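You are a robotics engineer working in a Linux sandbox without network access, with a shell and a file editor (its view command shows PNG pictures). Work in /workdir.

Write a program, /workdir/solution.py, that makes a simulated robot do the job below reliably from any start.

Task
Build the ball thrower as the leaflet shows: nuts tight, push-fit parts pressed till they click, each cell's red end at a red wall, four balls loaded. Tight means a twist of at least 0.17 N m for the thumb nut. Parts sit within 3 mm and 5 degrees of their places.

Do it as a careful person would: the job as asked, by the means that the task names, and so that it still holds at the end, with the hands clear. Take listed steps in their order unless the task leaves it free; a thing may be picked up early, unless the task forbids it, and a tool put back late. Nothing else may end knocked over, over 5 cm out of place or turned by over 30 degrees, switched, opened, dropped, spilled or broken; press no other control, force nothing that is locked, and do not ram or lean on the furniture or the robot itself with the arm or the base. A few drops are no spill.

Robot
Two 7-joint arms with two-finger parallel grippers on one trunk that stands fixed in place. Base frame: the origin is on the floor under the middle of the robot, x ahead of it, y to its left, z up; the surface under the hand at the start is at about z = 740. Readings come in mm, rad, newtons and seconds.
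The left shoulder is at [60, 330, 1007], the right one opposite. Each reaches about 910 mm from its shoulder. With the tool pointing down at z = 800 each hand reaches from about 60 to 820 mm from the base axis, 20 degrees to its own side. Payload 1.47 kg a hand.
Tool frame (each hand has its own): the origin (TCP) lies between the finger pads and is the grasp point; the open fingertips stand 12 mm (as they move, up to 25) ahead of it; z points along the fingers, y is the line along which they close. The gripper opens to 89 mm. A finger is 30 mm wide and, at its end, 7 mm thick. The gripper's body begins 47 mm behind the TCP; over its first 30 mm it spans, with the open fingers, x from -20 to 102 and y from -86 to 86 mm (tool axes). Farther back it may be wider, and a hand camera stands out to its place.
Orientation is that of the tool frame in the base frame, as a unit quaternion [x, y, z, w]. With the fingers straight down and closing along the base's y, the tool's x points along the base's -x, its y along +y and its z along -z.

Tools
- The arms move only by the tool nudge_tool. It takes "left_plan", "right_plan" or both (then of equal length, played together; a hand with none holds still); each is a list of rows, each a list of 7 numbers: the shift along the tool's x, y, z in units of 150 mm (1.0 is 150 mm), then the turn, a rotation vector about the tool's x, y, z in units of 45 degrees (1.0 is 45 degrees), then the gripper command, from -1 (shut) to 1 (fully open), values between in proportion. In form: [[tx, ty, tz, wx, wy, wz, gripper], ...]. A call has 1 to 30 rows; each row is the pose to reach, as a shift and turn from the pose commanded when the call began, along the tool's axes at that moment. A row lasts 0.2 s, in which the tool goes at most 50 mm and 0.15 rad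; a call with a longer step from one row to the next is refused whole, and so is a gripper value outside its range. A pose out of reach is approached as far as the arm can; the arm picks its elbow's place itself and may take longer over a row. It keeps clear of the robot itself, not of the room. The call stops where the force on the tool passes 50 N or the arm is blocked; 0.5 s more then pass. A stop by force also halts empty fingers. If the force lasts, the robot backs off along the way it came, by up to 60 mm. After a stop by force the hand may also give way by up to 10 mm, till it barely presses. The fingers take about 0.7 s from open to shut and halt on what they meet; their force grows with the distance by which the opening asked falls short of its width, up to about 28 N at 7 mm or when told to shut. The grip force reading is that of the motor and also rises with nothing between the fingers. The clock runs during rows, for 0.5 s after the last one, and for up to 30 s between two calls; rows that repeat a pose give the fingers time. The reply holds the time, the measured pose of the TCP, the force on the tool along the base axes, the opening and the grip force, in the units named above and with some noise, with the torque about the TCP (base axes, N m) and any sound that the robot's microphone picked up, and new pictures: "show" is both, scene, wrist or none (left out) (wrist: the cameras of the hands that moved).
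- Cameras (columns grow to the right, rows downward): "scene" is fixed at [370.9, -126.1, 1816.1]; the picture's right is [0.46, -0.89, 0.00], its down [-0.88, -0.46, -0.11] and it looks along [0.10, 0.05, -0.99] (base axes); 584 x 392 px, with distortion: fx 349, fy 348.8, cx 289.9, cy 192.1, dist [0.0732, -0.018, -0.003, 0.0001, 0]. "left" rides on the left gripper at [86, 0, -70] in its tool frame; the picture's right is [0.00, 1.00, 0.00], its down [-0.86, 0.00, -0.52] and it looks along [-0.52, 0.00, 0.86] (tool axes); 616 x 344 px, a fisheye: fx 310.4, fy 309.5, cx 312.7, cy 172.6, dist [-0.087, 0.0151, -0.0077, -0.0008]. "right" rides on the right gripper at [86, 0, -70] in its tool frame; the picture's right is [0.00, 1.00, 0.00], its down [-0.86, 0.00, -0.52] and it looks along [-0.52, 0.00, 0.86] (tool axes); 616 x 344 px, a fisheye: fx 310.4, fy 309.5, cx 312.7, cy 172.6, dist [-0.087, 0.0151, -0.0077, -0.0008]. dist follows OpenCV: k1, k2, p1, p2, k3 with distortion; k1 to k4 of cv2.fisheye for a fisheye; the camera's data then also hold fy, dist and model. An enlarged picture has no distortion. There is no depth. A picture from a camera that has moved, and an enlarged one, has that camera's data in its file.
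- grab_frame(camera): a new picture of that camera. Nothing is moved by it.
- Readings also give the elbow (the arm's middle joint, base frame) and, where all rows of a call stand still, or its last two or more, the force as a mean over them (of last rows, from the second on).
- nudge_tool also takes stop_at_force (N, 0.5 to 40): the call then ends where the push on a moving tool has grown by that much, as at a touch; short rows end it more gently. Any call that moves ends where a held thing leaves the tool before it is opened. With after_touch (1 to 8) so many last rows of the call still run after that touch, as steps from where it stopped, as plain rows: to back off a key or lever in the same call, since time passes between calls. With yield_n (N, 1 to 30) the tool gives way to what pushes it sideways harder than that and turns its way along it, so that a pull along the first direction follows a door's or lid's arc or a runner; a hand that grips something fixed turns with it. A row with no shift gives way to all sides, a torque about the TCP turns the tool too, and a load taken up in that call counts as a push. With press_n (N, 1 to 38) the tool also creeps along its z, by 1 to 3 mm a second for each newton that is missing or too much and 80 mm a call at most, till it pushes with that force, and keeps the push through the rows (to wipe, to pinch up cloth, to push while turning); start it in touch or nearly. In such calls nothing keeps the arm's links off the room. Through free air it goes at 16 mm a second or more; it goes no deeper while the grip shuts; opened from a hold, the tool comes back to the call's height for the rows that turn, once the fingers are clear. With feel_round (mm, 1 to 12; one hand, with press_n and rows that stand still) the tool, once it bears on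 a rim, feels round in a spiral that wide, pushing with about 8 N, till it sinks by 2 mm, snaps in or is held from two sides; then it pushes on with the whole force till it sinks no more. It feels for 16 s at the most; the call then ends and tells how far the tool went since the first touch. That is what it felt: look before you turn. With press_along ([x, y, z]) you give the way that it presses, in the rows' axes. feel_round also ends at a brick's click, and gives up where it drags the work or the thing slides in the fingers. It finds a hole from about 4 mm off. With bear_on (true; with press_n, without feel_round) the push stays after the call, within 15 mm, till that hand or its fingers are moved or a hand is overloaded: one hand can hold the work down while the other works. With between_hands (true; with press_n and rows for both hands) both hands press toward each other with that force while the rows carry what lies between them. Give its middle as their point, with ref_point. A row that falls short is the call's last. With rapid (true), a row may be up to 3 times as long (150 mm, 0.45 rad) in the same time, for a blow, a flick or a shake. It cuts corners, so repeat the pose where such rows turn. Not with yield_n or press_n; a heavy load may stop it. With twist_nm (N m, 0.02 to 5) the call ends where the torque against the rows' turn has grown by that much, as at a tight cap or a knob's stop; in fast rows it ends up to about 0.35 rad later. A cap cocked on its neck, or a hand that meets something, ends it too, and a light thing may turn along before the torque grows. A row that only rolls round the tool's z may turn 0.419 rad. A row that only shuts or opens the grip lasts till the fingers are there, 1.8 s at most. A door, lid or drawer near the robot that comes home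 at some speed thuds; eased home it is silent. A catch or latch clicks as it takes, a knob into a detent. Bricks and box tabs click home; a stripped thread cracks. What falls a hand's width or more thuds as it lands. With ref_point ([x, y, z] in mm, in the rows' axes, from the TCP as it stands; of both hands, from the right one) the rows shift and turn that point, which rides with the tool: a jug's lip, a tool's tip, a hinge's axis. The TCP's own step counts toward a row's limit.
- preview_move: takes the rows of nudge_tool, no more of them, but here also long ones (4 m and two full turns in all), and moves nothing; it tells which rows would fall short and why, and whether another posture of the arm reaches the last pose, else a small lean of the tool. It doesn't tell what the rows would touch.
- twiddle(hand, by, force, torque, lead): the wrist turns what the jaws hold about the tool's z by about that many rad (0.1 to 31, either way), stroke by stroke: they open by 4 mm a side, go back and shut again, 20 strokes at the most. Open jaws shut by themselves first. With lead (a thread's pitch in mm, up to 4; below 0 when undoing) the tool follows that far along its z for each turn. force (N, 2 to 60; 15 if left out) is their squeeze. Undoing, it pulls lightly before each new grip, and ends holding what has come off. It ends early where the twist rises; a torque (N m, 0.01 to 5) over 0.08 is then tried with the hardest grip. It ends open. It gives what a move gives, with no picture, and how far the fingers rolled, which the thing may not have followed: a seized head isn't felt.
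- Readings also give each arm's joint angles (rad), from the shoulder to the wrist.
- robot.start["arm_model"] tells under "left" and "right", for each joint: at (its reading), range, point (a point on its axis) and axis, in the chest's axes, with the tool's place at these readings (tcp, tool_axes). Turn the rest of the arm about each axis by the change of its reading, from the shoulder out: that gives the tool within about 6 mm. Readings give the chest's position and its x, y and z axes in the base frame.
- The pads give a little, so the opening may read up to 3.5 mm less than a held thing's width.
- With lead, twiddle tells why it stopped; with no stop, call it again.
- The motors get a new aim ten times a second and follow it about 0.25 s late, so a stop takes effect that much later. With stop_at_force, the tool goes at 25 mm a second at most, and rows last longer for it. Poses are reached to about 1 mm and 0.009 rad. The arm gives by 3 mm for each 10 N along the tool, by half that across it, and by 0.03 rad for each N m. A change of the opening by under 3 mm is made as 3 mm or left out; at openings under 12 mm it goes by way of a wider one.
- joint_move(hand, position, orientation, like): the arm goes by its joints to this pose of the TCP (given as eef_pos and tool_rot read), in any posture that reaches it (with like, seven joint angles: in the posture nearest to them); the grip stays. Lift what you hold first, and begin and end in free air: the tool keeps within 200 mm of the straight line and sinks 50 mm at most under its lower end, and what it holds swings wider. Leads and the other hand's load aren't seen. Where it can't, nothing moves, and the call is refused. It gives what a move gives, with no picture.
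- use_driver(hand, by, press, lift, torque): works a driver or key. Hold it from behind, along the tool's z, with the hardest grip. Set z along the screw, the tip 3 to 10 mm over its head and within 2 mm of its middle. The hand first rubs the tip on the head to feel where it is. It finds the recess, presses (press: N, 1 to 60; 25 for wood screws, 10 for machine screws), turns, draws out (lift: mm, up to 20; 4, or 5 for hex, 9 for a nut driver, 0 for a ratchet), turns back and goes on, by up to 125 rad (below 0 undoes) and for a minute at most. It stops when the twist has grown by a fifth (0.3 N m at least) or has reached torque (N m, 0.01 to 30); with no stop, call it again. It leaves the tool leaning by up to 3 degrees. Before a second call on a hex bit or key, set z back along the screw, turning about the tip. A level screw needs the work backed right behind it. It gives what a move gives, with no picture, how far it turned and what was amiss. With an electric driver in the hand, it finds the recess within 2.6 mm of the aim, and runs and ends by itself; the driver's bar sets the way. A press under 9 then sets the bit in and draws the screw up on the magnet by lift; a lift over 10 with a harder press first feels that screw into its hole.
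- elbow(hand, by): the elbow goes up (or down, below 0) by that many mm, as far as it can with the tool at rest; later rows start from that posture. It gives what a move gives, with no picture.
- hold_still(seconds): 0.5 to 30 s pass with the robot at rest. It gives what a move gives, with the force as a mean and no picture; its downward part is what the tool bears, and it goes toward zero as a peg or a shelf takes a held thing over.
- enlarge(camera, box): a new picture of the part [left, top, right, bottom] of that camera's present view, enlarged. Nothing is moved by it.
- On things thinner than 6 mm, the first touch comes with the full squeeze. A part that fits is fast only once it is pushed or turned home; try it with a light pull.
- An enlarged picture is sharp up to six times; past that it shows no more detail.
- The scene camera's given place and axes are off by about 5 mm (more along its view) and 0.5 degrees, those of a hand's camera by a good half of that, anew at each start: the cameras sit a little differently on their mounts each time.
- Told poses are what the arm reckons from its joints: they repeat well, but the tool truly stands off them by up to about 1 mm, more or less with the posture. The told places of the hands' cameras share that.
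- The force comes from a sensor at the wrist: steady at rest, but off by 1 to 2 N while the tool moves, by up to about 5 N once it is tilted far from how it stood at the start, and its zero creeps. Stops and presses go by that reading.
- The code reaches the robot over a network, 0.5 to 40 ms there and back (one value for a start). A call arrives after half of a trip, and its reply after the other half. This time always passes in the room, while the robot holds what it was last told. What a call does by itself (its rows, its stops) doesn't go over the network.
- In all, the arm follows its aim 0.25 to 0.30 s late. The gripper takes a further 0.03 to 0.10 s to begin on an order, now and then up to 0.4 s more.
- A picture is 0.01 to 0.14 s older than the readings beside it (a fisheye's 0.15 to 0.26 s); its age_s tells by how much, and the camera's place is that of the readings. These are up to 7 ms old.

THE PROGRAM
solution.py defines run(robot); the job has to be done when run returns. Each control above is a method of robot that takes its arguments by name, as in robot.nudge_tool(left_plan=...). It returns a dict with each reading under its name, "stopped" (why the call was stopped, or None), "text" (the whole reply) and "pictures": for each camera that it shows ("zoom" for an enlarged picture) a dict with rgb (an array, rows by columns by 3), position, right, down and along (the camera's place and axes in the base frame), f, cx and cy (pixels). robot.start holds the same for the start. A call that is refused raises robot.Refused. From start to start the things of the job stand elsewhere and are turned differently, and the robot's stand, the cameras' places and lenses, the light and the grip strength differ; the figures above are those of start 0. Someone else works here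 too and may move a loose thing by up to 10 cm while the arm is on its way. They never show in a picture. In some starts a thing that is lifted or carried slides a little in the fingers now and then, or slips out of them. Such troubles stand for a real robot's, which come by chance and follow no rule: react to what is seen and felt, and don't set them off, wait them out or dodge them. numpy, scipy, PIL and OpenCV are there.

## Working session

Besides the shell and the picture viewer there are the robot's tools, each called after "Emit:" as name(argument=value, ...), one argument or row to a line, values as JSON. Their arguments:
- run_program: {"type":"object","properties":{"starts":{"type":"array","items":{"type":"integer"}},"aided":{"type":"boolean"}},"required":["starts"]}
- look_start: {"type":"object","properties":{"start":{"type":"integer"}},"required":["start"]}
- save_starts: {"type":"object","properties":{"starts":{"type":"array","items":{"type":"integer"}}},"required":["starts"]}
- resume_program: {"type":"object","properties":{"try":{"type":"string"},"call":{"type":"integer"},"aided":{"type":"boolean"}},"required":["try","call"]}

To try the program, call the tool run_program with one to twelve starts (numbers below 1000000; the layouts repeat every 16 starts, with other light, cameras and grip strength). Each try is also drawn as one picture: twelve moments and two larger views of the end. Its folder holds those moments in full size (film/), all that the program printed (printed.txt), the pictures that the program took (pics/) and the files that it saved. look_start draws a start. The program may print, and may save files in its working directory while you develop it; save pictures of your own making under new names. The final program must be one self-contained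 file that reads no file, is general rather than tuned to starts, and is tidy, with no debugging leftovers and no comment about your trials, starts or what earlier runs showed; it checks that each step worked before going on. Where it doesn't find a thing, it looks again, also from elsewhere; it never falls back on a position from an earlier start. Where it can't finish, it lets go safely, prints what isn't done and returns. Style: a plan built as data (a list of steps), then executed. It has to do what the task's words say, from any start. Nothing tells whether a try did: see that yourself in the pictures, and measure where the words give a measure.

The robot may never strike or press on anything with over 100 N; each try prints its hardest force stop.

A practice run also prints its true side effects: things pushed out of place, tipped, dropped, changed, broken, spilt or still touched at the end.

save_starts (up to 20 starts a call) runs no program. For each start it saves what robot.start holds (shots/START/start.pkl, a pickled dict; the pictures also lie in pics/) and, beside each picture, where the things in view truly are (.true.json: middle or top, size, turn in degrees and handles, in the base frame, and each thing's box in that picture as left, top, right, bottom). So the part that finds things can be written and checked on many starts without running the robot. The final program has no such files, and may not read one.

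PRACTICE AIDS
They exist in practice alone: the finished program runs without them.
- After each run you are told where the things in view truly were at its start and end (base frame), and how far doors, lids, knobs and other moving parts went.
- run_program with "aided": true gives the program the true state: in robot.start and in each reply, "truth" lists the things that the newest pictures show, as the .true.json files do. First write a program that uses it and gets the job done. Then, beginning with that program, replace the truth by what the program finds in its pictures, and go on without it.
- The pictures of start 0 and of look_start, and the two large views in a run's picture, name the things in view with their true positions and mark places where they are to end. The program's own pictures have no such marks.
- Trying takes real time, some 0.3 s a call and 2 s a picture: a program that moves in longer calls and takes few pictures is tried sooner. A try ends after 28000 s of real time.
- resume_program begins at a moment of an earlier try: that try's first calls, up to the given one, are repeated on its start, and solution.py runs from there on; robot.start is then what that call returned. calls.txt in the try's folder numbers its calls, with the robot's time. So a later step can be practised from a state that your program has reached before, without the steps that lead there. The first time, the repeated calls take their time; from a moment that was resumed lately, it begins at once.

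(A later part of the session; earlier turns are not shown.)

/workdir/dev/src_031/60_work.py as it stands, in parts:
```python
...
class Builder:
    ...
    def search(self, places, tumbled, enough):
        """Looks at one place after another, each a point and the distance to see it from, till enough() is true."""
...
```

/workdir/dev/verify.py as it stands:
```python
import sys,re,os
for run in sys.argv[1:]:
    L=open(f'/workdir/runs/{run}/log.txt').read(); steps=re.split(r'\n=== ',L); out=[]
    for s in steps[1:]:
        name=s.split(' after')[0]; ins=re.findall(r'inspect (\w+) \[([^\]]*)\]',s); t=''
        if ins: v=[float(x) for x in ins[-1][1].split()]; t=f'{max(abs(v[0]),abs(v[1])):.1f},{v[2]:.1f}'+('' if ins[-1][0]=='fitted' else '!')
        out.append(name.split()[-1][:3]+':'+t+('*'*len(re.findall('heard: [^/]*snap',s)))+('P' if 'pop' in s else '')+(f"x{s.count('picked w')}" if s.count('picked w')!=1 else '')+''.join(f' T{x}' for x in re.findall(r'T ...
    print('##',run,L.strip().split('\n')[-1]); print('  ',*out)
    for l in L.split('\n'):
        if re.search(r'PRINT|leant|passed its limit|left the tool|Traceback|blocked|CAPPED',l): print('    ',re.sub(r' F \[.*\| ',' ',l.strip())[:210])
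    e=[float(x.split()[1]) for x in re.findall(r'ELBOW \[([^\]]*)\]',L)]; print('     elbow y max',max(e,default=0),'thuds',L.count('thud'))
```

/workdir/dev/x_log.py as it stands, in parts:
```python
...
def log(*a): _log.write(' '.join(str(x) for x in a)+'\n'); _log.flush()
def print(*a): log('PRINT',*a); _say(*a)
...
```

```bash
cd /workdir; export OMP_NUM_THREADS=1; python3 dev/verify.py 032_start30 032_start21 032_start22 032_start28; for r in 032_start21 032_start22 032_start28 032_start30 031_start27 031_start10 031_start15; do echo "#### $r"; sed -n '/=== 16/,$p' runs/$r/log.txt | grep -v "base \|looked\|located\|tube " | cut -c1-230; done
```

```text
## 032_start30 END 898.1 real 1701 cpu 62
   mot:0.6,-0.2 mot:0.4,-0.1 spa:0.6,-0.7 spa:0.7,-1.0 pla:0.6,-0.5 nut:0.5,-0.1 T0.28 nut:0.2,0.5 T0.36 fly:0.3,-0.2* fly:0.4,-0.2* cel:0.1,-0.4* cel:0.1,-0.4*x2 boa:0.2,0.6* kno:0.1,-0.3* ser:0.2,0.3* fee:0.2,0.1* tub:0.5,0.4* bal: bal: bal: bal:
     #429 [731.8]  {'press_n': 1, 'yield_n': 1.5} p [563.   91.4 889.9] stopped in row 4 (left hand): the held thing left the tool; the commanded pose is now the measured one
     #452 [768.7]  {'press_n': 1, 'yield_n': 1.5} p [564.3  89.4 999.5] stopped in row 4 (left hand): the held thing left the tool; the commanded pose is now the measured one
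     PRINT The thrower is built and loaded.
     elbow y max 375.9 thuds 2
## 032_start21 END 867.0 real 1686 cpu 60
   mot:0.6,0.2 mot:1.0,0.6 spa:0.9,-0.6 spa:1.3,-0.9 pla:0.9,0.4 nut:0.1,0.6 T0.30 nut:0.3,0.2 T0.35 fly:0.4,0.2* fly:0.6,0.1* cel:0.3,0.6* cel:0.5,0.4* boa:0.0,0.3* kno:1.1,-0.0* ser:0.6,1.1* fee:0.1,1.0* tub:0.1,1.1* bal: bal: bal: bal:
     #425 [706.1]  {'press_n': 1, 'yield_n': 1.5} p [559.6 156.4 890.1] stopped in row 4 (left hand): the held thing left the tool; the commanded pose is now the measured one
     PRINT The thrower is built and loaded.
     elbow y max 381.0 thuds 2
## 032_start22 END 978.9 real 1814 cpu 66
   mot:0.4,1.3 mot:0.8,-0.1 spa:0.8,-0.6 spa:0.9,-0.8 pla:0.6,-0.3 nut:0.5,0.7 T0.29 nut:0.9,0.2 T0.28 fly:0.4,-0.2* fly:0.2,-0.3* cel:0.3,-0.7* cel:0.0,-0.4* boa:0.3,-0.0* T0.43 kno:0.0,-0.4* ser:0.5,0.1* fee:0.3,0.3* tub:0.2,0.4* bal: bal: bal: bal:
     PRINT right thumb nut: the thumb nut is not where it was
     #489 [842.9]  {'press_n': 1, 'yield_n': 1.5} p [ 508.4 -100.3  999.4] stopped in row 3 (right hand): the held thing left the tool; the commanded pose is now the measured one
     PRINT The thrower is built and loaded.
     elbow y max 345.9 thuds 3
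## 032_start28 END 1094.1 real 1945 cpu 89
   mot:0.3,0.8 mot:0.8,0.8 spa:0.6,0.0 spa:0.8,-0.8 pla:0.6,0.1x2 nut:0.9,1.2 T0.40 nut:0.2,0.3 T0.42 fly:0.3,-0.1* fly:0.3,-0.2* cel:0.0,-0.3* cel:0.1,-0.6* boa:0.3,0.8* kno:1.4,0.1* ser:0.5,0.6* fee:0.2,0.5*x2 tub:0.1,1.0*x2 bal: bal: bal: bal:
     #142 [250.2]  {} p [ 608.8 -256.   793.3] stopped in row 5 (right hand): the held thing left the tool; the commanded pose is now the measured one
     PRINT clamp plate: the right hand did not arrive (stopped in row 5 (right hand): the held thing left the tool; the commanded pose is now the measured one)
     #485 [841.8]  {'press_n': 1, 'yield_n': 1.5} p [605.7 -85.4 890.1] stopped in row 4 (right hand): the held thing left the tool; the commanded pose is now the measured one
     #518 [897.2]  {'press_n': 1, 'yield_n': 1.5} p [ 605.3  -85.5 1000. ] stopped in row 4 (right hand): the held thing left the tool; the commanded pose is now the measured one
     PRINT The thrower is built and loaded.
     elbow y max 0 thuds 2
#### 032_start21
=== 16 first ball after call 449 t=743.5 real 1495
  plan left cost 3.8 lean 0,0 w 40 from [-247.54   90.74   19.38] up [-0.  0.  1.] cpu 0.3
     #452 [752.6]  {} p [639.2 406.3 823.7] F [ 0.  -1.   0.5] M [0.15 0.02 0.  ] w 54.0 | ELBOW [ 253.   365.2 1230.9] j1 -0.201
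     #455 [755.2]  {'stop_at_force': 6} p [639.9 406.8 785. ] F [ 0.1 -1.   0.6] M [0.15 0.02 0.  ] w 54.0 | ELBOW [ 268.1  367.9 1217. ] j1 -0.201
     #456 [756.4]  {} p [639.6 407.2 784.7] F [ 0.  -1.1  0.4] M [0.17 0.01 0.  ] w 31.6 | ELBOW [ 268.1  367.9 1217. ] j1 -0.201
  [756.4] picked w 31.6 in hand vs plan [-1.45  0.7  -0.27 -0.16 -0.02 -0.1 ] sup 0.50
     #458 [763.2]  {} p [700.3 160.7 906.5] F [ 0.3 -1.2  0.5] M [0.18 0.06 0.  ] w 30.8 | heard: crack
  #460 load moved [-2.32 -0.4   1.99 -0.2  -0.42  0.12] sup [0.43, 0.63] w 30.8
     #461 [768.9]  {'stop_at_force': 4.0} p [ 558.7  156.1 1005.8] F [ 0.  -1.2  0.7] M [0.18 0.01 0.  ] w 30.8 | 
     #462 [769.8]  {} p [ 558.8  156.1 1005.7] F [ 0.2 -1.3  0.7] M [0.2  0.03 0.  ] w 48.0 | heard: thud
=== 17 second ball after call 465 t=774.7 real 1541
  plan left cost 3.9 lean 0,0 w 40 from [-318.06   90.46   18.35] up [-0. -0.  1.] cpu 0.1
     #466 [780.5]  {} p [637.1 476.5 822.9] F [ 0.  -0.7  0.5] M [ 0.1   0.01 -0.01] w 54.5 | ELBOW [ 259.1  377.  1222.9] j1 -0.227
     #469 [783.2]  {'stop_at_force': 6} p [638.7 476.2 784. ] F [ 0.2 -1.   0.4] M [0.15 0.05 0.  ] w 54.5 | ELBOW [ 273.2  381.  1209. ] j1 -0.23
     #470 [784.8]  {} p [638.1 476.9 784.6] F [ 0.2 -0.9  0.8] M [0.13 0.03 0.  ] w 33.2 | ELBOW [ 272.   380.9 1210. ] j1 -0.23
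  [784.8] picked w 33.2 in hand vs plan [ 0.33  0.11 -0.06  0.24  0.08  0.76] sup 0.49
  #474 load moved [-1.16  0.34  1.   -0.05 -0.5  -0.02] sup [0.48, 0.68] w 33.2
     #475 [798.4]  {'stop_at_force': 4.0} p [ 559.   156.3 1003.8] F [ 0.1 -1.1  0.5] M [0.17 0.02 0.  ] w 33.2 | 
=== 18 third ball after call 479 t=804.5 real 1586
  plan left cost 4.1 lean 0,0 w 40 from [-247.51  160.63   19.34] up [-0.  0.  1.] cpu 0.1
     #480 [809.8]  {} p [709.3 407.2 823.4] F [ 0.2 -1.1  0.6] M [0.17 0.04 0.  ] w 54.5 | ELBOW [ 302.9  359.9 1177.2] j1 -0.127
     #483 [813.2]  {'stop_at_force': 6} p [710.6 408.3 785.5] F [ 0.1 -1.   0.7] M [0.15 0.02 0.  ] w 54.5 | ELBOW [ 310.9  362.9 1164.1] j1 -0.134
     #484 [814.9]  {} p [710.5 408.4 785.4] F [ 0.2 -1.   0.5] M [0.16 0.04 0.  ] w 32.8 | ELBOW [ 310.9  362.9 1164.1] j1 -0.134
  [814.9] picked w 32.8 in hand vs plan [-2.37  0.14 -0.6   0.23  0.11 -0.34] sup 0.39
  #488 load moved [-3.25 -0.01  2.8   0.04 -0.32 -0.09] sup [0.34, 0.65] w 32.8
     #489 [826.8]  {'stop_at_force': 4.0} p [ 557.9  155.6 1007.1] F [-0.1 -0.9  0.9] M [0.14 0.   0.  ] w 32.8 | 
     #490 [827.7]  {} p [ 558.3  156.3 1007.1] F [ 0.2 -1.1  0.7] M [0.16 0.05 0.  ] w 48.4 | heard: thud
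=== 19 fourth ball after call 493 t=832.6 real 1633
  plan left cost 4.1 lean 0,0 w 40 from [-318.52  160.42   17.92] up [-0. -0.  1.] cpu 0.0
     #494 [838.3]  {} p [708.6 478.2 823.5] F [ 0.2 -1.2  1. ] M [0.17 0.05 0.  ] w 54.5 | ELBOW [ 306.9  374.9 1167.1] j1 -0.157
     #497 [840.9]  {'stop_at_force': 6} p [708.4 478.6 783.4] F [ 0.5 -1.1  0.7] M [0.16 0.08 0.  ] w 54.5 | ELBOW [ 316.   378.2 1151. ] j1 -0.168
     #498 [842.4]  {} p [708.7 478.6 784.3] F [ 0.3 -1.4  0.8] M [0.2  0.06 0.  ] w 32.8 | ELBOW [ 315.9  378.  1152. ] j1 -0.168
  [842.4] picked w 32.8 in hand vs plan [-0.28  0.22 -0.45  0.07 -0.24  0.8 ] sup 0.50
  #502 load moved [-0.51  0.14  0.02  0.48 -0.   -0.89] sup [0.44] w 32.8
     #503 [855.7]  {'stop_at_force': 4.0} p [ 560.   156.8 1003.8] F [ 0.  -1.2  0.9] M [0.17 0.02 0.01] w 32.8 | 
     #509 [865.3] joint_move {'hand': 'left'} p [ 479.8  309.5 1007.1] F [ 0.3 -1.4  1. ] M [0.22 0.06 0.  ] w 88.8 | 
     #510 [867.0] joint_move {'hand': 'left'} p [ 249.7  355.6 1007. ] F [ 0.  -1.2  0.6] M [0.18 0.02 0.  ] w 88.8 | 
PRINT The thrower is built and loaded.
END 867.0 real 1686 cpu 60
#### 032_start22
=== 16 first ball after call 491 t=844.4 real 1613
     #493 [848.6] joint_move {'hand': 'right'} p [ 480.5 -310.  1006.8] F [ 0.4 -0.1 -0.2] M [0.03 0.06 0.02] w 46.4 | 
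     #494 [850.3] joint_move {'hand': 'right'} p [ 250.3 -354.8 1006.6] F [ 0.2  0.1 -0.1] M [0.01 0.04 0.02] w 46.4 | 
     #495 [852.8] joint_move {'hand': 'left'} p [ 480.3  309.9 1007.3] F [-0.7 -0.4 -0.5] M [ 0.06 -0.1   0.  ] w 62.0 | 
  plan left cost 4.0 lean 0,0 w 40 from [-337.12   78.21   19.99] up [ 0. -0.  1.] cpu 0.3
     #499 [864.3] joint_move {'hand': 'left'} p [ 479.7  310.1 1006.9] F [-0.5 -0.5 -0.3] M [ 0.06 -0.07  0.  ] w 88.8 | 
     #503 [871.2]  {'stop_at_force': 6} p [605.8 229.8 784.9] F [-0.5 -0.6 -0.3] M [ 0.08 -0.08 -0.01] w 54.0 | 
  [872.5] picked w 33.2 in hand vs plan [-0.72  0.28 -0.1  -0.12  0.06  1.73] sup 0.40
  #508 load moved [ 0.1   0.45  0.08 -0.2  -0.    0.35] sup [0.45] w 33.2
     #509 [884.6]  {'stop_at_force': 4.0} p [ 511.5 -101.1 1003. ] F [-0.5 -0.6 -0.5] M [ 0.09 -0.08  0.  ] w 33.2 | 
     #510 [885.5]  {} p [ 511.5 -101.1 1002.9] F [-0.5 -0.5 -0.3] M [ 0.06 -0.07  0.01] w 48.4 | heard: thud
=== 17 second ball after call 513 t=890.8 real 1678
  plan left cost 4.1 lean 0,0 w 40 from [-266.8    76.77   18.24] up [-0. -0.  1.] cpu 0.1
     #517 [898.3]  {'stop_at_force': 6} p [606.9 159.7 784.9] F [-0.4 -0.4 -0.5] M [ 0.06 -0.06  0.  ] w 54.4 | 
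  [899.4] picked w 31.6 in hand vs plan [-1.14 -0.19  0.12  0.2  -0.37 -1.53] sup 0.50
     #520 [906.2]  {} p [ 529.7  -13.1 1023.9] F [-0.5 -0.4 -0.9] M [ 0.05 -0.06  0.  ] w 31.2 | heard: crack
  #522 load moved [-0.27  0.98  0.03  0.11 -0.   -0.19] sup [0.43, 0.43] w 31.2
     #523 [910.5]  {'stop_at_force': 4.0} p [ 512.2 -100.7 1003.4] F [-0.6 -0.3 -0.5] M [ 0.05 -0.08  0.  ] w 31.2 | 
     #524 [911.5]  {} p [ 512.3 -100.7 1003.4] F [-0.5 -0.4 -0.6] M [ 0.04 -0.06  0.  ] w 48.4 | heard: thud
=== 18 third ball after call 527 t=916.7 real 1717
  plan left cost 4.2 lean 0,0 w 40 from [-342.6   140.11   17.66] up [0. 0. 1.] cpu 0.1
     #531 [924.7]  {'stop_at_force': 6} p [676.5 230.5 784.2] F [-0.4 -0.5 -0.6] M [ 0.07 -0.05  0.  ] w 54.4 | 
  [926.4] picked w 33.2 in hand vs plan [-1.33 -0.24  0.97  0.2  -0.11  0.15] sup 0.39
  #536 load moved [-1.68  0.6   2.06 -0.13 -1.    0.14] sup [0.42, 0.47] w 33.2
     #537 [938.5]  {'stop_at_force': 4.0} p [ 510.9 -101.7 1004.1] F [-0.6 -0.3 -0.5] M [ 0.04 -0.09  0.  ] w 33.2 | 
     #538 [939.4]  {} p [ 510.9 -101.7 1004. ] F [-0.6 -0.2 -0.2] M [ 0.03 -0.08  0.01] w 48.4 | heard: thud
=== 19 fourth ball after call 541 t=944.7 real 1763
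  plan left cost 4.3 lean 0,0 w 40 from [-272.77  146.02   17.7 ] up [0. 0. 1.] cpu 0.0
     #545 [952.4]  {'stop_at_force': 6} p [676.3 160.1 784.7] F [-0.8 -0.7 -0.4] M [ 0.1  -0.11  0.01] w 54.4 | 
  [954.1] picked w 32.4 in hand vs plan [-0.47 -0.25 -0.09 -0.18  0.11 -1.91] sup 0.47
  #550 load moved [-1.    0.7   1.31 -0.08 -1.05  0.14] sup [0.44, 0.58] w 32.4
     #551 [965.4]  {'stop_at_force': 4.0} p [ 511.6 -101.4 1005. ] F [-0.5 -0.4 -0.3] M [ 0.04 -0.08 -0.01] w 32.4 | 
     #557 [977.2] joint_move {'hand': 'left'} p [ 479.9  310.2 1007.6] F [-0.3 -0.4 -0.6] M [ 0.06 -0.04  0.01] w 88.8 | 
     #558 [978.9] joint_move {'hand': 'left'} p [ 249.6  355.  1006.3] F [-0.3 -0.4 -0.1] M [ 0.05 -0.03  0.  ] w 88.8 | 
PRINT The thrower is built and loaded.
END 978.9 real 1814 cpu 66
#### 032_start28
=== 16 first ball after call 520 t=898.7 real 1678
  plan left cost 6.9 lean 10,10 w 40 from [-326.49   80.08   20.38] up [ 0. -0.  1.] cpu 1.0
     #524 [908.3] joint_move {'hand': 'right'} p [ 480.2 -309.7 1006.6] F [-0.4 -0.1 -0.3] M [ 0.04 -0.06  0.  ] w 88.8 | 
     #525 [910.0] joint_move {'hand': 'right'} p [ 250.2 -355.4 1007.2] F [-0.4 -0.1 -0.2] M [ 0.03 -0.05  0.  ] w 88.8 | 
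     #526 [912.6] joint_move {'hand': 'left'} p [ 479.3  310.6 1006.9] F [ 1.1  0.  -0.5] M [ 0.    0.17 -0.02] w 68.0 | 
     #530 [920.7]  {'stop_at_force': 6} p [706.6 228.5 787.9] F [ 1.1  0.2 -0.4] M [-0.03  0.15  0.  ] w 54.0 | 
  [922.4] picked w 32.8 in hand vs plan [-0.78  1.07 -0.4  -0.06  0.08  0.47] sup 0.46
  #535 load moved [-1.43 -0.74  1.2   0.31 -0.86 -0.54] sup [0.46, 0.68] w 32.4
     #536 [934.5]  {'stop_at_force': 4.0} p [ 603.5  -85.4 1008. ] F [ 0.8  0.3 -0.6] M [-0.05  0.11 -0.02] w 32.4 | 
     #537 [935.4]  {} p [ 603.5  -85.4 1008.1] F [ 1.   0.1 -0.6] M [-0.03  0.15 -0.02] w 48.0 | heard: thud
     #540 [942.5] joint_move {'hand': 'left'} p [ 479.4  310.3 1007.4] F [ 1.2  0.  -1. ] M [ 0.    0.21 -0.03] w 48.0 | 
     #541 [944.3] joint_move {'hand': 'left'} p [ 249.8  354.7 1006.6] F [ 1.   0.1 -0.6] M [-0.01  0.16 -0.02] w 48.0 | 
     #542 [946.8] joint_move {'hand': 'right'} p [ 479.6 -310.5 1007.4] F [-0.3  0.1 -0.2] M [-0.01 -0.05  0.  ] w 88.8 | 
=== 17 second ball after call 544 t=951.3 real 1748
  plan left cost 7.0 lean 10,10 w 40 from [-254.     82.58   19.54] up [-0.  0.  1.] cpu 0.7
     #546 [956.3] joint_move {'hand': 'right'} p [ 480.7 -309.6 1006.9] F [-0.2  0.1 -0.3] M [-0.01 -0.04  0.  ] w 88.8 | 
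     #547 [958.0] joint_move {'hand': 'right'} p [ 249.8 -355.3 1007.1] F [-0.3  0.1  0.2] M [ 0.   -0.04 -0.01] w 88.8 | 
     #548 [960.5] joint_move {'hand': 'left'} p [ 479.5  310.  1006.9] F [ 1.4  0.2 -0.6] M [-0.03  0.22 -0.02] w 48.0 | 
     #552 [968.7]  {'stop_at_force': 6} p [704.1 158.  787.5] F [ 1.1  0.1 -0.5] M [-0.02  0.15  0.  ] w 54.0 | 
  [969.6] picked w 32.4 in hand vs plan [ 1.   -0.1   0.31 -0.15 -0.13  0.91] sup 0.50
     #555 [976.5]  {} p [ 621.   -11.8 1025.5] F [ 1.1 -0.2 -0.6] M [0.02 0.15 0.  ] w 31.2 | heard: crack
  #557 load moved [ 0.22  0.2   0.03 -0.28 -0.    0.53] sup [0.48] w 31.2
     #558 [980.5]  {'stop_at_force': 4.0} p [ 604.3  -85.4 1006.6] F [ 0.9  0.1 -0.3] M [-0.03  0.12 -0.02] w 31.2 | 
     #559 [981.4]  {} p [ 604.3  -85.4 1006.6] F [ 0.9  0.1 -0.2] M [-0.03  0.12 -0.02] w 48.4 | heard: thud
     #562 [988.5] joint_move {'hand': 'left'} p [ 479.6  309.7 1007.3] F [ 0.9 -0.1 -0.4] M [ 0.02  0.14 -0.02] w 48.4 | 
     #563 [990.2] joint_move {'hand': 'left'} p [ 249.2  354.9 1006.3] F [ 0.9 -0.2 -0.7] M [ 0.02  0.14 -0.02] w 48.4 | 
     #564 [992.0] joint_move {'hand': 'right'} p [ 480.4 -309.8 1006.5] F [-0.1  0.   0.1] M [ 0.01 -0.03  0.01] w 88.8 | 
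=== 18 third ball after call 566 t=995.7 real 1807
  plan left cost 7.3 lean 10,10 w 40 from [-327.47  148.32   19.78] up [-0.  0.  1.] cpu 0.5
     #568 [1000.5] joint_move {'hand': 'right'} p [ 480.  -310.2 1007.2] F [-0.4  0.1 -0.2] M [-0.01 -0.07  0.  ] w 88.8 | 
     #569 [1002.2] joint_move {'hand': 'right'} p [ 250.2 -354.7 1006.6] F [-0.3  0.5 -0.1] M [-0.06 -0.04  0.  ] w 88.8 | 
     #570 [1004.1] joint_move {'hand': 'left'} p [ 479.8  309.3 1007.1] F [ 0.9 -0.2 -0.4] M [ 0.03  0.14 -0.02] w 48.4 | 
     #574 [1011.7]  {'stop_at_force': 6} p [775.8 228.2 787.4] F [ 0.9 -0.1 -0.5] M [0.02 0.14 0.  ] w 54.3 | 
  [1013.2] picked w 33.1 in hand vs plan [-1.56 -0.17  0.18  0.04 -0.04  1.8 ] sup 0.48
  #579 load moved [-0.38  0.23  0.09 -0.53 -0.    0.93] sup [0.43] w 33.1
     #580 [1025.3]  {'stop_at_force': 4.0} p [ 606.2  -85.6 1005.9] F [ 1.1 -0.3 -0.4] M [ 0.03  0.16 -0.01] w 33.1 | 
     #584 [1033.4] joint_move {'hand': 'left'} p [ 480.4  310.1 1007.2] F [ 1.2 -0.3 -0.4] M [ 0.04  0.19 -0.01] w 47.6 | 
     #585 [1035.1] joint_move {'hand': 'left'} p [ 249.6  354.5 1006.5] F [ 1.1 -0.3 -0.7] M [ 0.05  0.17 -0.02] w 47.6 | 
     #586 [1037.7] joint_move {'hand': 'right'} p [ 479.6 -310.6 1006.6] F [-0.4 -0.2 -0.3] M [ 0.03 -0.07  0.01] w 88.8 | 
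=== 19 fourth ball after call 588 t=1042.2 real 1871
  plan left cost 7.7 lean 10,10 w 40 from [-257.65  152.46   19.67] up [-0.  0.  1.] cpu 0.3
     #590 [1046.7] joint_move {'hand': 'right'} p [ 479.7 -310.5 1007.2] F [-0.2  0.1  0.1] M [-0.01 -0.03  0.  ] w 88.8 | 
     #591 [1048.5] joint_move {'hand': 'right'} p [ 249.7 -354.6 1006.8] F [-0.5  0.1  0.1] M [-0.01 -0.08  0.01] w 88.8 | 
     #592 [1050.4] joint_move {'hand': 'left'} p [ 480.   309.6 1007.1] F [ 1.3 -0.2 -0.5] M [ 0.03  0.2  -0.01] w 47.6 | 
     #596 [1058.1]  {'stop_at_force': 6} p [773.4 160.3 787.3] F [ 1.  -0.3 -0.7] M [ 0.03  0.15 -0.02] w 53.6 | 
  [1059.6] picked w 31.6 in hand vs plan [-0.52  0.89 -0.23 -0.12 -0.24 -0.34] sup 0.53
     #599 [1066.5]  {} p [ 648.2   -1.2 1027. ] F [ 1.1 -0.6 -0.9] M [ 0.06  0.16 -0.03] w 31.2 | heard: crack
  #601 load moved [ 0.47 -0.06  0.08 -0.58 -0.    1.02] sup [0.49] w 31.2
     #602 [1070.7]  {'stop_at_force': 4.0} p [ 604.9  -82.1 1006.5] F [ 0.9 -0.3 -0.6] M [ 0.02  0.13 -0.03] w 31.2 | 
     #606 [1079.3] joint_move {'hand': 'left'} p [ 480.   309.9 1007.3] F [ 1.3 -0.4 -0.9] M [ 0.06  0.19 -0.02] w 48.4 | 
     #607 [1081.1] joint_move {'hand': 'left'} p [ 249.2  354.9 1006.8] F [ 1.  -0.1 -0.5] M [ 0.01  0.16 -0.01] w 48.4 | 
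     #608 [1083.6] joint_move {'hand': 'right'} p [ 479.2 -310.4 1006.6] F [ 0.2  0.1 -0.3] M [-0.01  0.03  0.01] w 88.8 | 
     #612 [1092.4] joint_move {'hand': 'right'} p [ 480.7 -309.6 1007.3] F [-0.2  0.4 -0.1] M [-0.05 -0.03  0.01] w 88.8 | 
     #613 [1094.1] joint_move {'hand': 'right'} p [ 250.  -355.3 1006.9] F [-0.3  0.2 -0.2] M [-0.02 -0.04  0.  ] w 88.8 | 
PRINT The thrower is built and loaded.
END 1094.1 real 1945 cpu 89
#### 032_start30
=== 16 first ball after call 454 t=770.3 real 1508
  plan left cost 4.0 lean 0,0 w 40 from [-251.15   94.02   19.55] up [-0.  0.  1.] cpu 0.3
     #460 [782.7]  {'stop_at_force': 6} p [665.2 335.  783.6] F [0.4 0.2 1. ] M [-0.02  0.05  0.  ] w 53.6 | 
  [784.4] picked w 33.2 in hand vs plan [ 0.57  0.42 -0.38 -0.03  0.16  0.44] sup 0.51
  #465 load moved [-1.44 -0.54 -2.5   0.13 -0.62 -0.02] sup [0.41, 0.63] w 33.2
     #466 [797.2]  {'stop_at_force': 4.0} p [ 562.8   88.3 1000.7] F [0.6 0.3 0.9] M [-0.05  0.08  0.  ] w 33.2 | 
     #467 [798.2]  {} p [ 562.9   88.5 1000.7] F [0.5 0.4 1.3] M [-0.06  0.07  0.  ] w 48.5 | heard: thud
=== 17 second ball after call 470 t=803.6 real 1557
  plan left cost 4.0 lean 0,0 w 40 from [-321.6    93.42   19.49] up [-0.  0.  1.] cpu 0.1
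     #471 [809.4]  {} p [670.3 405.9 824.1] F [ 0.3 -0.1  0.7] M [ 0.02  0.02 -0.01] w 54.3 | ELBOW [ 276.   356.  1210.9] j1 -0.12
     #474 [812.3]  {'stop_at_force': 6} p [669.8 405.5 783.8] F [0.8 0.1 1.1] M [-0.03  0.1   0.  ] w 54.3 | ELBOW [ 286.9  357.  1198. ] j1 -0.117
     #475 [813.7]  {} p [669.4 405.  783.8] F [0.7 0.4 0.8] M [-0.05  0.09  0.  ] w 32.5 | ELBOW [ 286.9  357.  1198. ] j1 -0.117
  [813.7] picked w 32.5 in hand vs plan [ 0.12  0.38 -0.37  0.21  0.27  0.05] sup 0.58
  #479 load moved [ 0.13 -0.18  0.13  0.16 -0.   -0.3 ] sup [0.5] w 32.5
     #480 [827.0]  {'stop_at_force': 4.0} p [ 564.2   89.8 1003.2] F [0.4 0.5 0.8] M [-0.06  0.05  0.01] w 32.5 | 
     #481 [828.0]  {} p [ 564.1   89.7 1003.1] F [0.4 0.5 0.9] M [-0.06  0.04  0.  ] w 48.1 | heard: thud
=== 18 third ball after call 484 t=833.4 real 1603
  plan left cost 4.2 lean 0,0 w 40 from [-321.59  163.7    19.68] up [-0.  0.  1.] cpu 0.1
     #485 [839.2]  {} p [740.8 401.6 823.4] F [0.3 0.4 0.6] M [-0.05  0.03  0.01] w 54.0 | ELBOW [ 324.2  349.  1143. ] j1 -0.054
     #488 [842.1]  {'stop_at_force': 6} p [739.4 401.4 783.9] F [0.7 0.5 1.1] M [-0.07  0.08  0.  ] w 54.0 | ELBOW [ 331.1  349.1 1130.2] j1 -0.054
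     #489 [843.3]  {} p [739.3 401.4 783.5] F [0.6 0.1 1. ] M [-0.02  0.09  0.  ] w 31.9 | ELBOW [ 329.9  349.1 1129.9] j1 -0.054
  [843.3] picked w 31.9 in hand vs plan [ 1.09  0.37 -0.37 -0.16 -0.02 -0.35] sup 0.65
  #493 load moved [ 0.28 -0.16  0.2   0.22 -0.   -0.13] sup [0.59] w 31.5
     #494 [857.4]  {'stop_at_force': 4.0} p [ 563.2   89.7 1003.8] F [0.2 0.1 0.9] M [-0.01  0.02  0.  ] w 31.5 | 
=== 19 fourth ball after call 498 t=863.8 real 1650
  plan left cost 4.2 lean 0,0 w 40 from [-251.38  164.12   19.34] up [-0.  0.  1.] cpu 0.0
     #502 [871.8]  {'stop_at_force': 6} p [735.2 331.3 783.6] F [0.3 0.3 1.3] M [-0.04  0.03 -0.01] w 54.3 | 
  [872.8] picked w 33.2 in hand vs plan [-1.17  0.03  0.07 -0.02  0.16 -0.48] sup 0.44
  #507 load moved [-2.81 -0.06 -3.18  0.11 -0.62  0.  ] sup [0.38, 0.61] w 33.2
     #508 [885.5]  {'stop_at_force': 4.0} p [ 562.9   89.4 1000.2] F [0.9 0.4 2.2] M [-0.03  0.17  0.  ] w 33.2 | 
     #514 [896.3] joint_move {'hand': 'left'} p [ 480.   310.6 1007.3] F [0.8 0.7 0.7] M [-0.09  0.09  0.  ] w 88.3 | 
     #515 [898.1] joint_move {'hand': 'left'} p [ 249.6  355.4 1007.1] F [0.3 0.2 1.2] M [-0.01  0.03  0.01] w 88.3 | 
PRINT The thrower is built and loaded.
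END 898.1 real 1701 cpu 62
#### 031_start27
=== 16 first ball after call 508 t=859.5 real 1632
     #510 [864.0] joint_move {'hand': 'right'} p [ 480.3 -310.  1006.7] F [-0.7  0.1 -0.2] M [ 0.01 -0.09 -0.01] w 46.0 | 
     #511 [865.7] joint_move {'hand': 'right'} p [ 249.9 -354.9 1006.4] F [-0.5  0.1 -0.5] M [ 0.02 -0.06 -0.02] w 46.0 | 
     #512 [868.3] joint_move {'hand': 'left'} p [ 479.1  310.1 1007.2] F [-0.2  0.6  0. ] M [-0.08 -0.02 -0.02] w 62.5 | 
  plan left cost 3.9 lean 0,0 w 40 from [-325.99   85.87   19.94] up [ 0. -0.  1.] cpu 0.2
     #516 [880.1] joint_move {'hand': 'left'} p [ 480.3  309.6 1006.8] F [0.1 0.5 0.1] M [-0.07  0.03 -0.01] w 88.9 | 
     #520 [887.3]  {'stop_at_force': 6} p [595.7 248.  784.8] F [0.1 0.4 0.1] M [-0.06  0.02 -0.01] w 53.9 | 
  [888.5] picked w 33.2 in hand vs plan [ 4.29  0.15  0.47 -0.17 -0.04  0.96] sup 0.45
  #525 load moved [ 1.77 -0.05 -0.96  0.21 -0.96 -0.15] sup [0.43, 0.47] w 33.2
     #526 [900.7]  {'stop_at_force': 4.0} p [ 516.5  -80.7 1002.4] F [0.3 0.4 0. ] M [-0.05  0.04  0.  ] w 33.2 | 
     #527 [901.6]  {} p [ 516.5  -80.6 1002.5] F [ 0.2  0.3 -0.1] M [-0.05  0.03 -0.01] w 48.0 | heard: thud
=== 17 second ball after call 530 t=906.6 real 1699
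  plan left cost 4.0 lean 0,0 w 40 from [-256.56   90.1    19.92] up [ 0. -0.  1.] cpu 0.1
     #534 [914.2]  {'stop_at_force': 6} p [598.4 177.6 785.1] F [-0.1  0.3  0.1] M [-0.03  0.   -0.01] w 54.3 | 
  [915.1] picked w 32.8 in hand vs plan [ 0.88  0.1  -0.55  0.03 -0.16  0.5 ] sup 0.70
  #539 load moved [-0.32 -0.13  0.11  0.2  -0.   -0.26] sup [0.51, 0.54] w 32.8
     #540 [925.6]  {'stop_at_force': 4.0} p [ 517.   -80.1 1004.8] F [0.3 0.4 0.1] M [-0.06  0.05 -0.01] w 32.8 | 
=== 18 third ball after call 544 t=931.5 real 1740
  plan left cost 4.2 lean 0,0 w 40 from [-327.91  160.79   20.05] up [ 0. -0.  1.] cpu 0.1
     #548 [939.9]  {'stop_at_force': 6} p [666.3 249.7 784.7] F [0.3 0.3 0.1] M [-0.04  0.04 -0.02] w 53.9 | 
  [941.4] picked w 33.2 in hand vs plan [2.48 0.15 0.64 0.06 0.1  0.23] sup 0.47
  #553 load moved [-0.26  0.01 -0.2   0.28 -0.   -0.45] sup [0.5] w 33.2
     #554 [953.4]  {'stop_at_force': 4.0} p [ 516.4  -80.2 1002.9] F [0.4 0.3 0.2] M [-0.04  0.06 -0.01] w 33.2 | 
=== 19 fourth ball after call 558 t=959.4 real 1779
  plan left cost 4.2 lean 0,0 w 40 from [-257.13  162.17   20.14] up [ 0. -0.  1.] cpu 0.0
     #562 [967.4]  {'stop_at_force': 6} p [666.9 180.6 784.5] F [0.2 0.4 0.3] M [-0.05  0.04  0.  ] w 54.3 | 
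  [968.8] picked w 33.2 in hand vs plan [-0.95  0.6   0.27  0.07  0.36 -0.09] sup 0.40
  #567 load moved [ 0.07 -0.    0.07  0.15 -0.   -0.25] sup [0.37] w 33.2
     #568 [980.2]  {'stop_at_force': 4.0} p [ 519.8  -78.2 1003.6] F [ 0.4  0.3 -0.1] M [-0.04  0.07 -0.02] w 33.2 | 
     #573 [990.8]  {} p [ 480.1  310.1 1006.1] F [0.3 0.2 0. ] M [-0.02  0.04 -0.01] w 88.4 | ELBOW [  59.1  346.1 1304. ] j1 0.356
     #574 [991.9] joint_move {'hand': 'left'} p [ 479.9  310.1 1007.4] F [0.3 0.5 0. ] M [-0.06  0.05 -0.02] w 88.4 | 
     #575 [993.7] joint_move {'hand': 'left'} p [ 249.3  355.2 1007.2] F [0.1 0.1 0.1] M [-0.02  0.02 -0.01] w 88.4 | 
PRINT The thrower is built and loaded.
END 993.7 real 1830 cpu 54
#### 031_start10
=== 16 first ball after call 518 t=863.1 real 1689
  plan left cost 4.1 lean 0,0 w 40 from [-326.28   86.1    20.09] up [ 0. -0.  1.] cpu 0.2
     #524 [875.9]  {'stop_at_force': 6} p [670.7 346.2 784.1] F [-1.  -0.3 -0.1] M [ 0.04 -0.18  0.  ] w 54.0 | 
  [877.6] picked w 32.9 in hand vs plan [-0.29  1.12 -0.23  0.06  0.09  0.57] sup 0.53
  #529 load moved [-0.15 -0.17  0.07  0.35 -0.   -0.61] sup [0.49] w 32.9
     #530 [889.9]  {'stop_at_force': 4.0} p [ 583.    24.5 1003.8] F [-0.9 -0.3  0. ] M [ 0.05 -0.15  0.  ] w 32.9 | 
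     #531 [890.8]  {} p [ 583.    24.5 1003.9] F [-0.9 -0.3 -0.2] M [ 0.05 -0.17  0.  ] w 48.1 | heard: thud
=== 17 second ball after call 534 t=896.2 real 1736
  plan left cost 4.2 lean 0,0 w 40 from [-255.7    86.23   18.33] up [0. 0. 1.] cpu 0.1
     #538 [904.0]  {'stop_at_force': 6} p [670.9 276.8 784. ] F [-1.1 -0.4  0.2] M [ 0.05 -0.19  0.01] w 54.3 | 
  [905.7] picked w 31.9 in hand vs plan [-0.68  0.83  0.2  -0.02 -0.    1.74] sup 0.53
  #543 load moved [-0.33  0.22  0.2   0.59 -0.   -1.01] sup [0.55] w 31.9
     #544 [916.9]  {'stop_at_force': 4.0} p [ 582.9   24.3 1003.6] F [-0.9 -0.8  0. ] M [ 0.11 -0.16  0.01] w 31.9 | 
     #545 [917.9]  {} p [ 582.9   24.3 1003.6] F [-0.9 -0.8 -0.1] M [ 0.11 -0.16  0.  ] w 48.5 | heard: thud
=== 18 third ball after call 548 t=923.2 real 1777
  plan left cost 4.4 lean 0,0 w 40 from [-328.15  154.74   17.74] up [-0. -0.  1.] cpu 0.1
     #552 [931.6]  {'stop_at_force': 6} p [740.8 347.  784. ] F [-0.7 -0.6 -0.1] M [ 0.08 -0.13  0.  ] w 54.3 | 
  [933.3] picked w 31.9 in hand vs plan [-0.23  1.04  0.28  0.15  0.02  0.47] sup 0.54
  #557 load moved [ 0.42  0.16  0.1   0.48 -0.   -0.84] sup [0.5] w 31.9
     #558 [945.5]  {'stop_at_force': 4.0} p [ 583.1   24.  1003.2] F [-0.8 -0.2 -0.2] M [ 0.03 -0.14  0.01] w 31.9 | 
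=== 19 fourth ball after call 562 t=951.8 real 1821
  plan left cost 4.4 lean 0,0 w 40 from [-258.34  155.95   18.03] up [0. 0. 1.] cpu 0.0
     #566 [959.7]  {'stop_at_force': 6} p [740.9 277.2 784.1] F [-1.2 -0.5  0.4] M [ 0.07 -0.2   0.  ] w 54.0 | 
  [961.2] picked w 32.5 in hand vs plan [-0.27  1.07  0.32 -0.03 -0.26  0.73] sup 0.50
  #571 load moved [-0.01 -0.29  0.08  0.3  -0.   -0.55] sup [0.45] w 32.5
     #572 [972.0]  {'stop_at_force': 4.0} p [ 583.8   23.3 1003.6] F [-0.9 -0.3 -0.3] M [ 0.03 -0.16  0.  ] w 32.5 | 
     #578 [983.3] joint_move {'hand': 'left'} p [ 479.9  310.1 1007. ] F [-0.9 -0.3  0.1] M [ 0.05 -0.16  0.  ] w 88.7 | 
     #579 [985.2] joint_move {'hand': 'left'} p [ 249.6  354.9 1006.7] F [-0.9 -0.7  0.1] M [ 0.09 -0.14  0.  ] w 88.7 | 
PRINT The thrower is built and loaded.
END 985.2 real 1875 cpu 65
#### 031_start15
=== 16 first ball after call 447 t=727.4 real 1444
  plan left cost 4.0 lean 0,0 w 40 from [-256.21   89.23   18.63] up [0. 0. 1.] cpu 0.2
     #453 [739.3]  {'stop_at_force': 6} p [646.2 251.5 784.6] F [ 0.  -0.6  0.1] M [0.08 0.   0.  ] w 54.0 | 
  [740.2] picked w 33.2 in hand vs plan [-1.42  0.73 -0.2  -0.07 -0.1   0.87] sup 0.48
  #458 load moved [-1.9  -0.57  1.53  0.09 -0.94  0.06] sup [0.43, 0.57] w 33.2
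     #459 [750.5]  {'stop_at_force': 4.0} p [ 539.7    2.8 1005.5] F [ 0.  -0.4 -0.2] M [0.05 0.01 0.  ] w 33.2 | 
     #460 [751.4]  {} p [ 540.     3.6 1005.5] F [-0.2 -0.4 -0.1] M [ 0.06 -0.02  0.  ] w 48.3 | heard: thud
=== 17 second ball after call 463 t=756.7 real 1496
  plan left cost 4.0 lean 0,0 w 40 from [-324.81   87.01   19.65] up [-0.  0.  1.] cpu 0.1
     #467 [765.2]  {'stop_at_force': 6} p [652.9 321.3 784.8] F [-0.1 -0.4 -0.2] M [ 0.06 -0.01  0.  ] w 54.3 | 
  [766.7] picked w 33.2 in hand vs plan [-1.09  0.94 -0.06 -0.08  0.07 -1.06] sup 0.46
  #472 load moved [-1.83 -0.86  1.93  0.49 -0.51 -0.37] sup [0.4, 0.63] w 32.7
     #473 [777.3]  {'stop_at_force': 4.0} p [ 539.3    2.6 1005.9] F [-0.2 -0.5  0. ] M [ 0.06 -0.03  0.  ] w 32.7 | 
=== 18 third ball after call 477 t=783.5 real 1540
  plan left cost 4.2 lean 0,0 w 40 from [-256.78  158.77   19.55] up [-0.  0.  1.] cpu 0.1
     #481 [791.3]  {'stop_at_force': 6} p [715.5 244.6 784.1] F [-0.3 -0.4 -0.3] M [ 0.06 -0.03  0.01] w 54.3 | 
  [792.4] picked w 33.2 in hand vs plan [-1.47  0.76 -0.53  0.42  0.03 -0.55] sup 0.46
  #486 load moved [-0.41 -0.12  0.13  0.35 -0.   -0.59] sup [0.37] w 33.2
     #487 [803.7]  {'stop_at_force': 4.0} p [ 540.5    4.6 1003.9] F [-0.3 -0.5  0. ] M [ 0.07 -0.04  0.  ] w 33.2 | 
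=== 19 fourth ball after call 491 t=809.9 real 1586
  plan left cost 4.3 lean 0,0 w 40 from [-326.24  158.37   19.54] up [-0.  0.  1.] cpu 0.0
     #495 [818.0]  {'stop_at_force': 6} p [722.6 314.2 784.8] F [-0.2 -0.4  0.2] M [ 0.05 -0.03 -0.01] w 54.3 | 
  [819.6] picked w 32.1 in hand vs plan [-0.9   1.1  -0.42 -0.02 -0.    2.12] sup 0.53
  #500 load moved [-1.37 -0.95  1.    0.29 -0.82 -0.1 ] sup [0.45, 0.59] w 32.1
     #501 [831.2]  {'stop_at_force': 4.0} p [ 539.2    3.3 1004.7] F [-0.4 -0.5  0.1] M [ 0.07 -0.05  0.  ] w 32.1 | 
     #507 [842.4] joint_move {'hand': 'left'} p [ 480.   310.5 1007.7] F [-0.3 -0.5  0. ] M [ 0.07 -0.04  0.  ] w 88.3 | 
     #508 [844.1] joint_move {'hand': 'left'} p [ 249.8  355.1 1007. ] F [-0.2 -0.5  0.1] M [ 0.07 -0.01 -0.01] w 88.3 | 
PRINT The thrower is built and loaded.
END 844.1 real 1641 cpu 47
```

```bash
cd /workdir; grep -c crack runs/*/log.txt | grep -v ":0"; grep -ho "heard: [a-z, ]*" runs/*/log.txt | sort | uniq -c; python3 - <<'E'
import re,glob,collections
W=collections.defaultdict(list)
for f in sorted(glob.glob('/workdir/runs/0[23]*/log.txt')):
    for s in re.split(r'\n=== ',open(f).read())[1:]:
        name=s.split(' after')[0].split()[-1]
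        w=None
        for l in s.split('\n'):
            m=re.search(r'plan \w+ cost.* w ([\d.]+) from',l)
            if m: w=float(m.group(1))
            m=re.search(r'picked w ([\d.]+)',l) or re.search(r'load moved.* w ([\d.]+)',l)
            if m and w: W[name,w].append(float(m.group(1)))
for k,v in W.items(): print(k,len(v),min(v),sorted(v)[len(v)//2],max(v))
E
cat src/25_parts.py | sed -n 1,136p
```

```text
runs/032_start21/log.txt:1
runs/032_start22/log.txt:1
runs/032_start28/log.txt:2
      4 heard: crack
      1 heard: pop
    143 heard: snap
     41 heard: snap 
      1 heard: snap, snap
      1 heard: snap, snap 
     24 heard: thud
      6 heard: thud 
('motor', 24.0) 56 23.9 24.3 24.5
('spacer', 15.0) 52 13.9 14.1 14.9
('plate', 42.0) 23 41.9 42.0 42.1
('nut', 25.0) 48 23.2 24.4 24.9
('flywheel', 56.0) 49 46.4 47.5 55.7
('cell', 18.3) 55 18.0 18.4 18.5
('board', 30.0) 34 27.9 30.0 30.1
('knob', 19.1) 34 17.6 18.8 18.9
('servo', 12.0) 21 11.9 12.0 12.1
('feeder', 54.0) 21 53.9 54.0 54.1
('feeder', 50.0) 4 49.9 50.1 50.1
('ball', 40.0) 79 30.8 32.8 33.3
('tube', 58.0) 22 56.4 57.2 57.6
# ---------------------------------------------------------------- the kit's shapes (mm)
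# Each has its origin under its middle. The base's x runs along the clamp plate, its y to the back.

ANY, WOOD, GREY, DARK, WHITE, RED, ORANGE, YELLOW, LIME, TEAL, BLUE, MAT = range(12)
DECK = 18.0     # the top of the base, over the mat
TABLE = 740.0   # the top of the table, over the floor


def base_shape():
    s = Shape(2.5).box(-119.3, 119.3, -84.5, 84.5, 3, DECK, WOOD, "t")
    for side in (-1, 1):
        cup = (side * 47.5, -50)
        s.lathe([(16, DECK), (16, 29.2)], GREY, cup, bore=12.6).circle(13.7, 29.2, cup).circle(12.6, DECK, cup)
        s.lathe([(2.9, DECK), (2.9, 63.9), (2, 65.1)], ANY, (side * 96, -50), rims=(2,))
    s.pocket(-18.45, 18.45, -12.45, 24.45, DECK, 26.55, 3.2, GREY).rectangle(-15.25, 15.25, -9.25, 21.25, DECK)
    s.pocket(-14.25, 14.25, 52.5, 70.55, DECK, 51.5, 2.5, GREY).rectangle(-12.7, 12.7, 54, 69, 51.5)
    s.box(57.3, 98.7, 48.2, 54.2, DECK, 23.85, DARK).box(54.85, 101.15, 21.8, 27.8, DECK, 23.85, DARK)
    for y in (16, 56):
        s.box(-114, -42, y - 12, y + 12, DECK, 19.55, DARK, "tb")
        s.box(-114.1, -111.2, y - 9, y + 9, 19.55, 36.8, DARK, "ts").box(-44.7, -41.9, y - 9, y + 9, 19.55, 36.8, RED, "ts")
        for x, (a, b) in itertools.product((-102, -54), ((-12, -9.6), (9.6, 12))):
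            s.box(x - 3, x + 3, y + a, y + b, 19.55, 30.8, DARK, "ts")
    return s.done()


def motor_shape():
    s = Shape(1.5).lathe([(12.1, 0), (12.1, 4.8)], DARK).lathe([(12.1, 4.8), (12.1, 30.3), (11.3, 31)], ANY, rims=(1, 2))
    s.lathe([(5.5, 31), (5.5, 49.6), (4.2, 50.8)], YELLOW, rims=(0, 1))
    return s.lathe([(4, 50.8), (4, 65.8), (2.8, 67)], YELLOW, rims=(1, 2)).done()


def spacer_shape():
    return Shape(1.2).lathe([(7.5, 0), (7.5, 31.2)], DARK, bore=3.3).circle(4.55, 31.2).circle(4.55, 0).done()


def plate_shape():
    s = Shape(2.5).box(-109, 109, -21, 21, 0.3, 4.7, WHITE)
    for side, z in itertools.product((-1, 1), (0.3, 4.7)):
        s.circle(6.8, z, (side * 47.5, 0)).circle(3.8, z, (side * 96, 0))
    return s.done()


def nut_shape():
    s = Shape(1.2).lathe([(7.5, 0), (7.5, 4.7)], ANY, bore=3.2, rims=(0,))
    return s.lathe([(12.5, 4.7), (12.5, 14.75)], RED, bore=3.2).circle(3.3, 14.75).done()


def wheel_shape():
    s = Shape(2).lathe([(25.8, 0), (28, 2.7), (28, 18.9), (25.8, 21.6)], DARK, bore=20.8, rims=(1, 2, 3))
    s.lathe([(20.8, 0), (20.8, 21.6)], YELLOW, bore=4.2)
    return s.circle(19.35, 21.6).circle(8, 21.8).circle(5.45, 21.8).done()


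def cell_shape():
    """Its z runs along it, from its middle to the red end."""
    s = Shape(1.5).lathe([(8.6, -32.1), (9.15, -31.55), (9.15, 21)], TEAL, rims=(0, 2)).circle(5.05, -32.3)
    return s.lathe([(9.15, 21), (9.15, 31.55), (8.6, 32.1)], RED, rims=(1,)).done()


def pegs_shape():
    """The pegs that keep a cell from rolling on the mat; x runs along the cell."""
    s = Shape()
    for x, y in itertools.product((-22, 22), (-10, 10)):
        s.box(x - 3, x + 3, y - 3, y + 3, 0, 5.5, DARK, "")
    return s.done()


def board_shape():
    s = Shape(1.5).box(-23, 23, -15, 15, 8.2, 9.6, RED)
    s.box(-19.1, 19.1, 11.8, 14.5, 0, 8.2, DARK, "sb").box(-21.55, 21.55, -14.5, -11.8, 0, 8.2, DARK, "sb")
    s.box(-22, -8, -14, 14, 9.6, 21.6, DARK).box(3.55, 16.45, -6.45, 6.45, 9.6, 17.6, ANY)
    return s.lathe([(3, 17.6), (3, 29.4), (2, 30.4)], ANY, (10, 0), rims=(1, 2)).done()


def knob_shape():
    return Shape(1.2).lathe([(9.55, 0), (9.55, 15.9), (8.4, 17)], WHITE).circle(3.3, 0).done()


def servo_shape():
    s = Shape(1.2).box(-11.5, 11.5, -6, 6, 0, 22, BLUE)
    s.box(-16, -11.5, -6, 6, 16, 17.8, BLUE).box(11.5, 16, -6, 6, 16, 17.8, BLUE)
    s.lathe([(5.8, 22), (5.8, 26.2)], BLUE, (-5.5, 0)).lathe([(3.5, 26.2), (3.5, 30.7)], WHITE, (-5.5, 0))
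    return s.box(-2.5, 18.5, -2.5, 2.5, 29.2, 30.6, WHITE, "t").done()


def feeder_shape():
    s = Shape(2.5).box(-15, 15, -15, 15, 0, 36.5, ORANGE, "sb").box(-25, 25, -28, 24.8, 36.5, 39, ORANGE)
    s.box(-25, -21.6, -18, 24.8, 39, 83.4, ORANGE, "ts").box(21.6, 25, -18, 24.8, 39, 83.4, ORANGE, "ts")
    s.box(-21.6, 21.6, 21.8, 24.8, 39, 50.2, ORANGE, "t").box(-21.6, 21.6, 21.8, 24.8, 64, 83.4, ORANGE, "tb")
    s.lathe([(26.95, 83.4), (26.95, 89.4)], ORANGE, bore=21.3, rims=(0,))
    return s.lathe([(26.95, 89.4), (26.95, 99.4)], ORANGE, bore=23.9, rims=(1,)).circle(25.4, 99.4).circle(23.9, 89.4).done()


def tube_shape():
    s = Shape(2.5).lathe([(23.55, 0), (23.55, 99.5)], ANY, bore=21.3, rims=(0,), clear=True)
    return s.lathe([(24.4, 99.5), (28.95, 119.5)], BLUE, bore=21.3).circle(21.1, 99.5).circle(26.65, 119.5).done()


def ball_shape():
    """Its origin is its middle."""
    return Shape(2).sphere(20, LIME).done()


def finger_reach(opening):
    """How far the fingertips stand ahead of the TCP at that opening."""
    return np.sqrt(55 ** 2 - (opening / 2 - 8.9) ** 2) - 30


@functools.lru_cache(maxsize=None)
def hand_shape(opening, whole=True):
    """The gripper in the tool frame: its fingers, and if whole also the links, the body and the camera."""
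    s, tip, half = Shape(3 if whole else 1.2), finger_reach(opening), opening / 2
    knee = 86 - 0.36 * (89 - opening)
    for side in (-1, 1):
        def piece(width, y0, y1, z0, z1):
            s.box(-width, width, *sorted((side * y0, side * y1)), z0, z1, DARK, "")

        piece(15.6, half + 0.1, half + 6.5, tip - 37, tip - 0.6)
        piece(8, half + 6.5, half + 13.5, tip - 37, tip - 8)
        piece(13, half + 3, half + 18, tip - 60, tip - 37)
        if whole:
            piece(10, half + 18, half + 27, tip - 70, tip - 47)
            piece(10, half + 27, half + 37, tip - 75, tip - 55)
            piece(8, 40, knee, tip - 90, tip - 62)
        s.line((-15, side * half, tip - 33), (-15, side * half, tip - 3))
        s.line((-13, side * half, tip - 0.6), (13, side * half, tip - 0.6))
        for y in (1.85, 6.6):
            s.line((16.45, side * (half + y), tip - 35), (16.45, side * (half + y), tip - 4))
        s.line((15.3, side * (half + 2), tip - 0.45), (15.3, side * (half + 6.4), tip - 0.45))
    if whole:
        s.step = 6
        s.box(-21, 31, -51, 51, -80, -45, WHITE, "").box(-55, 38, -51, 51, -160, -78, WHITE, "")
        s.box(73, 111, -16, 16, -100, -61, DARK, "").box(38, 80, -7, 7, -125, -88, DARK, "")
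    return s.done()
```

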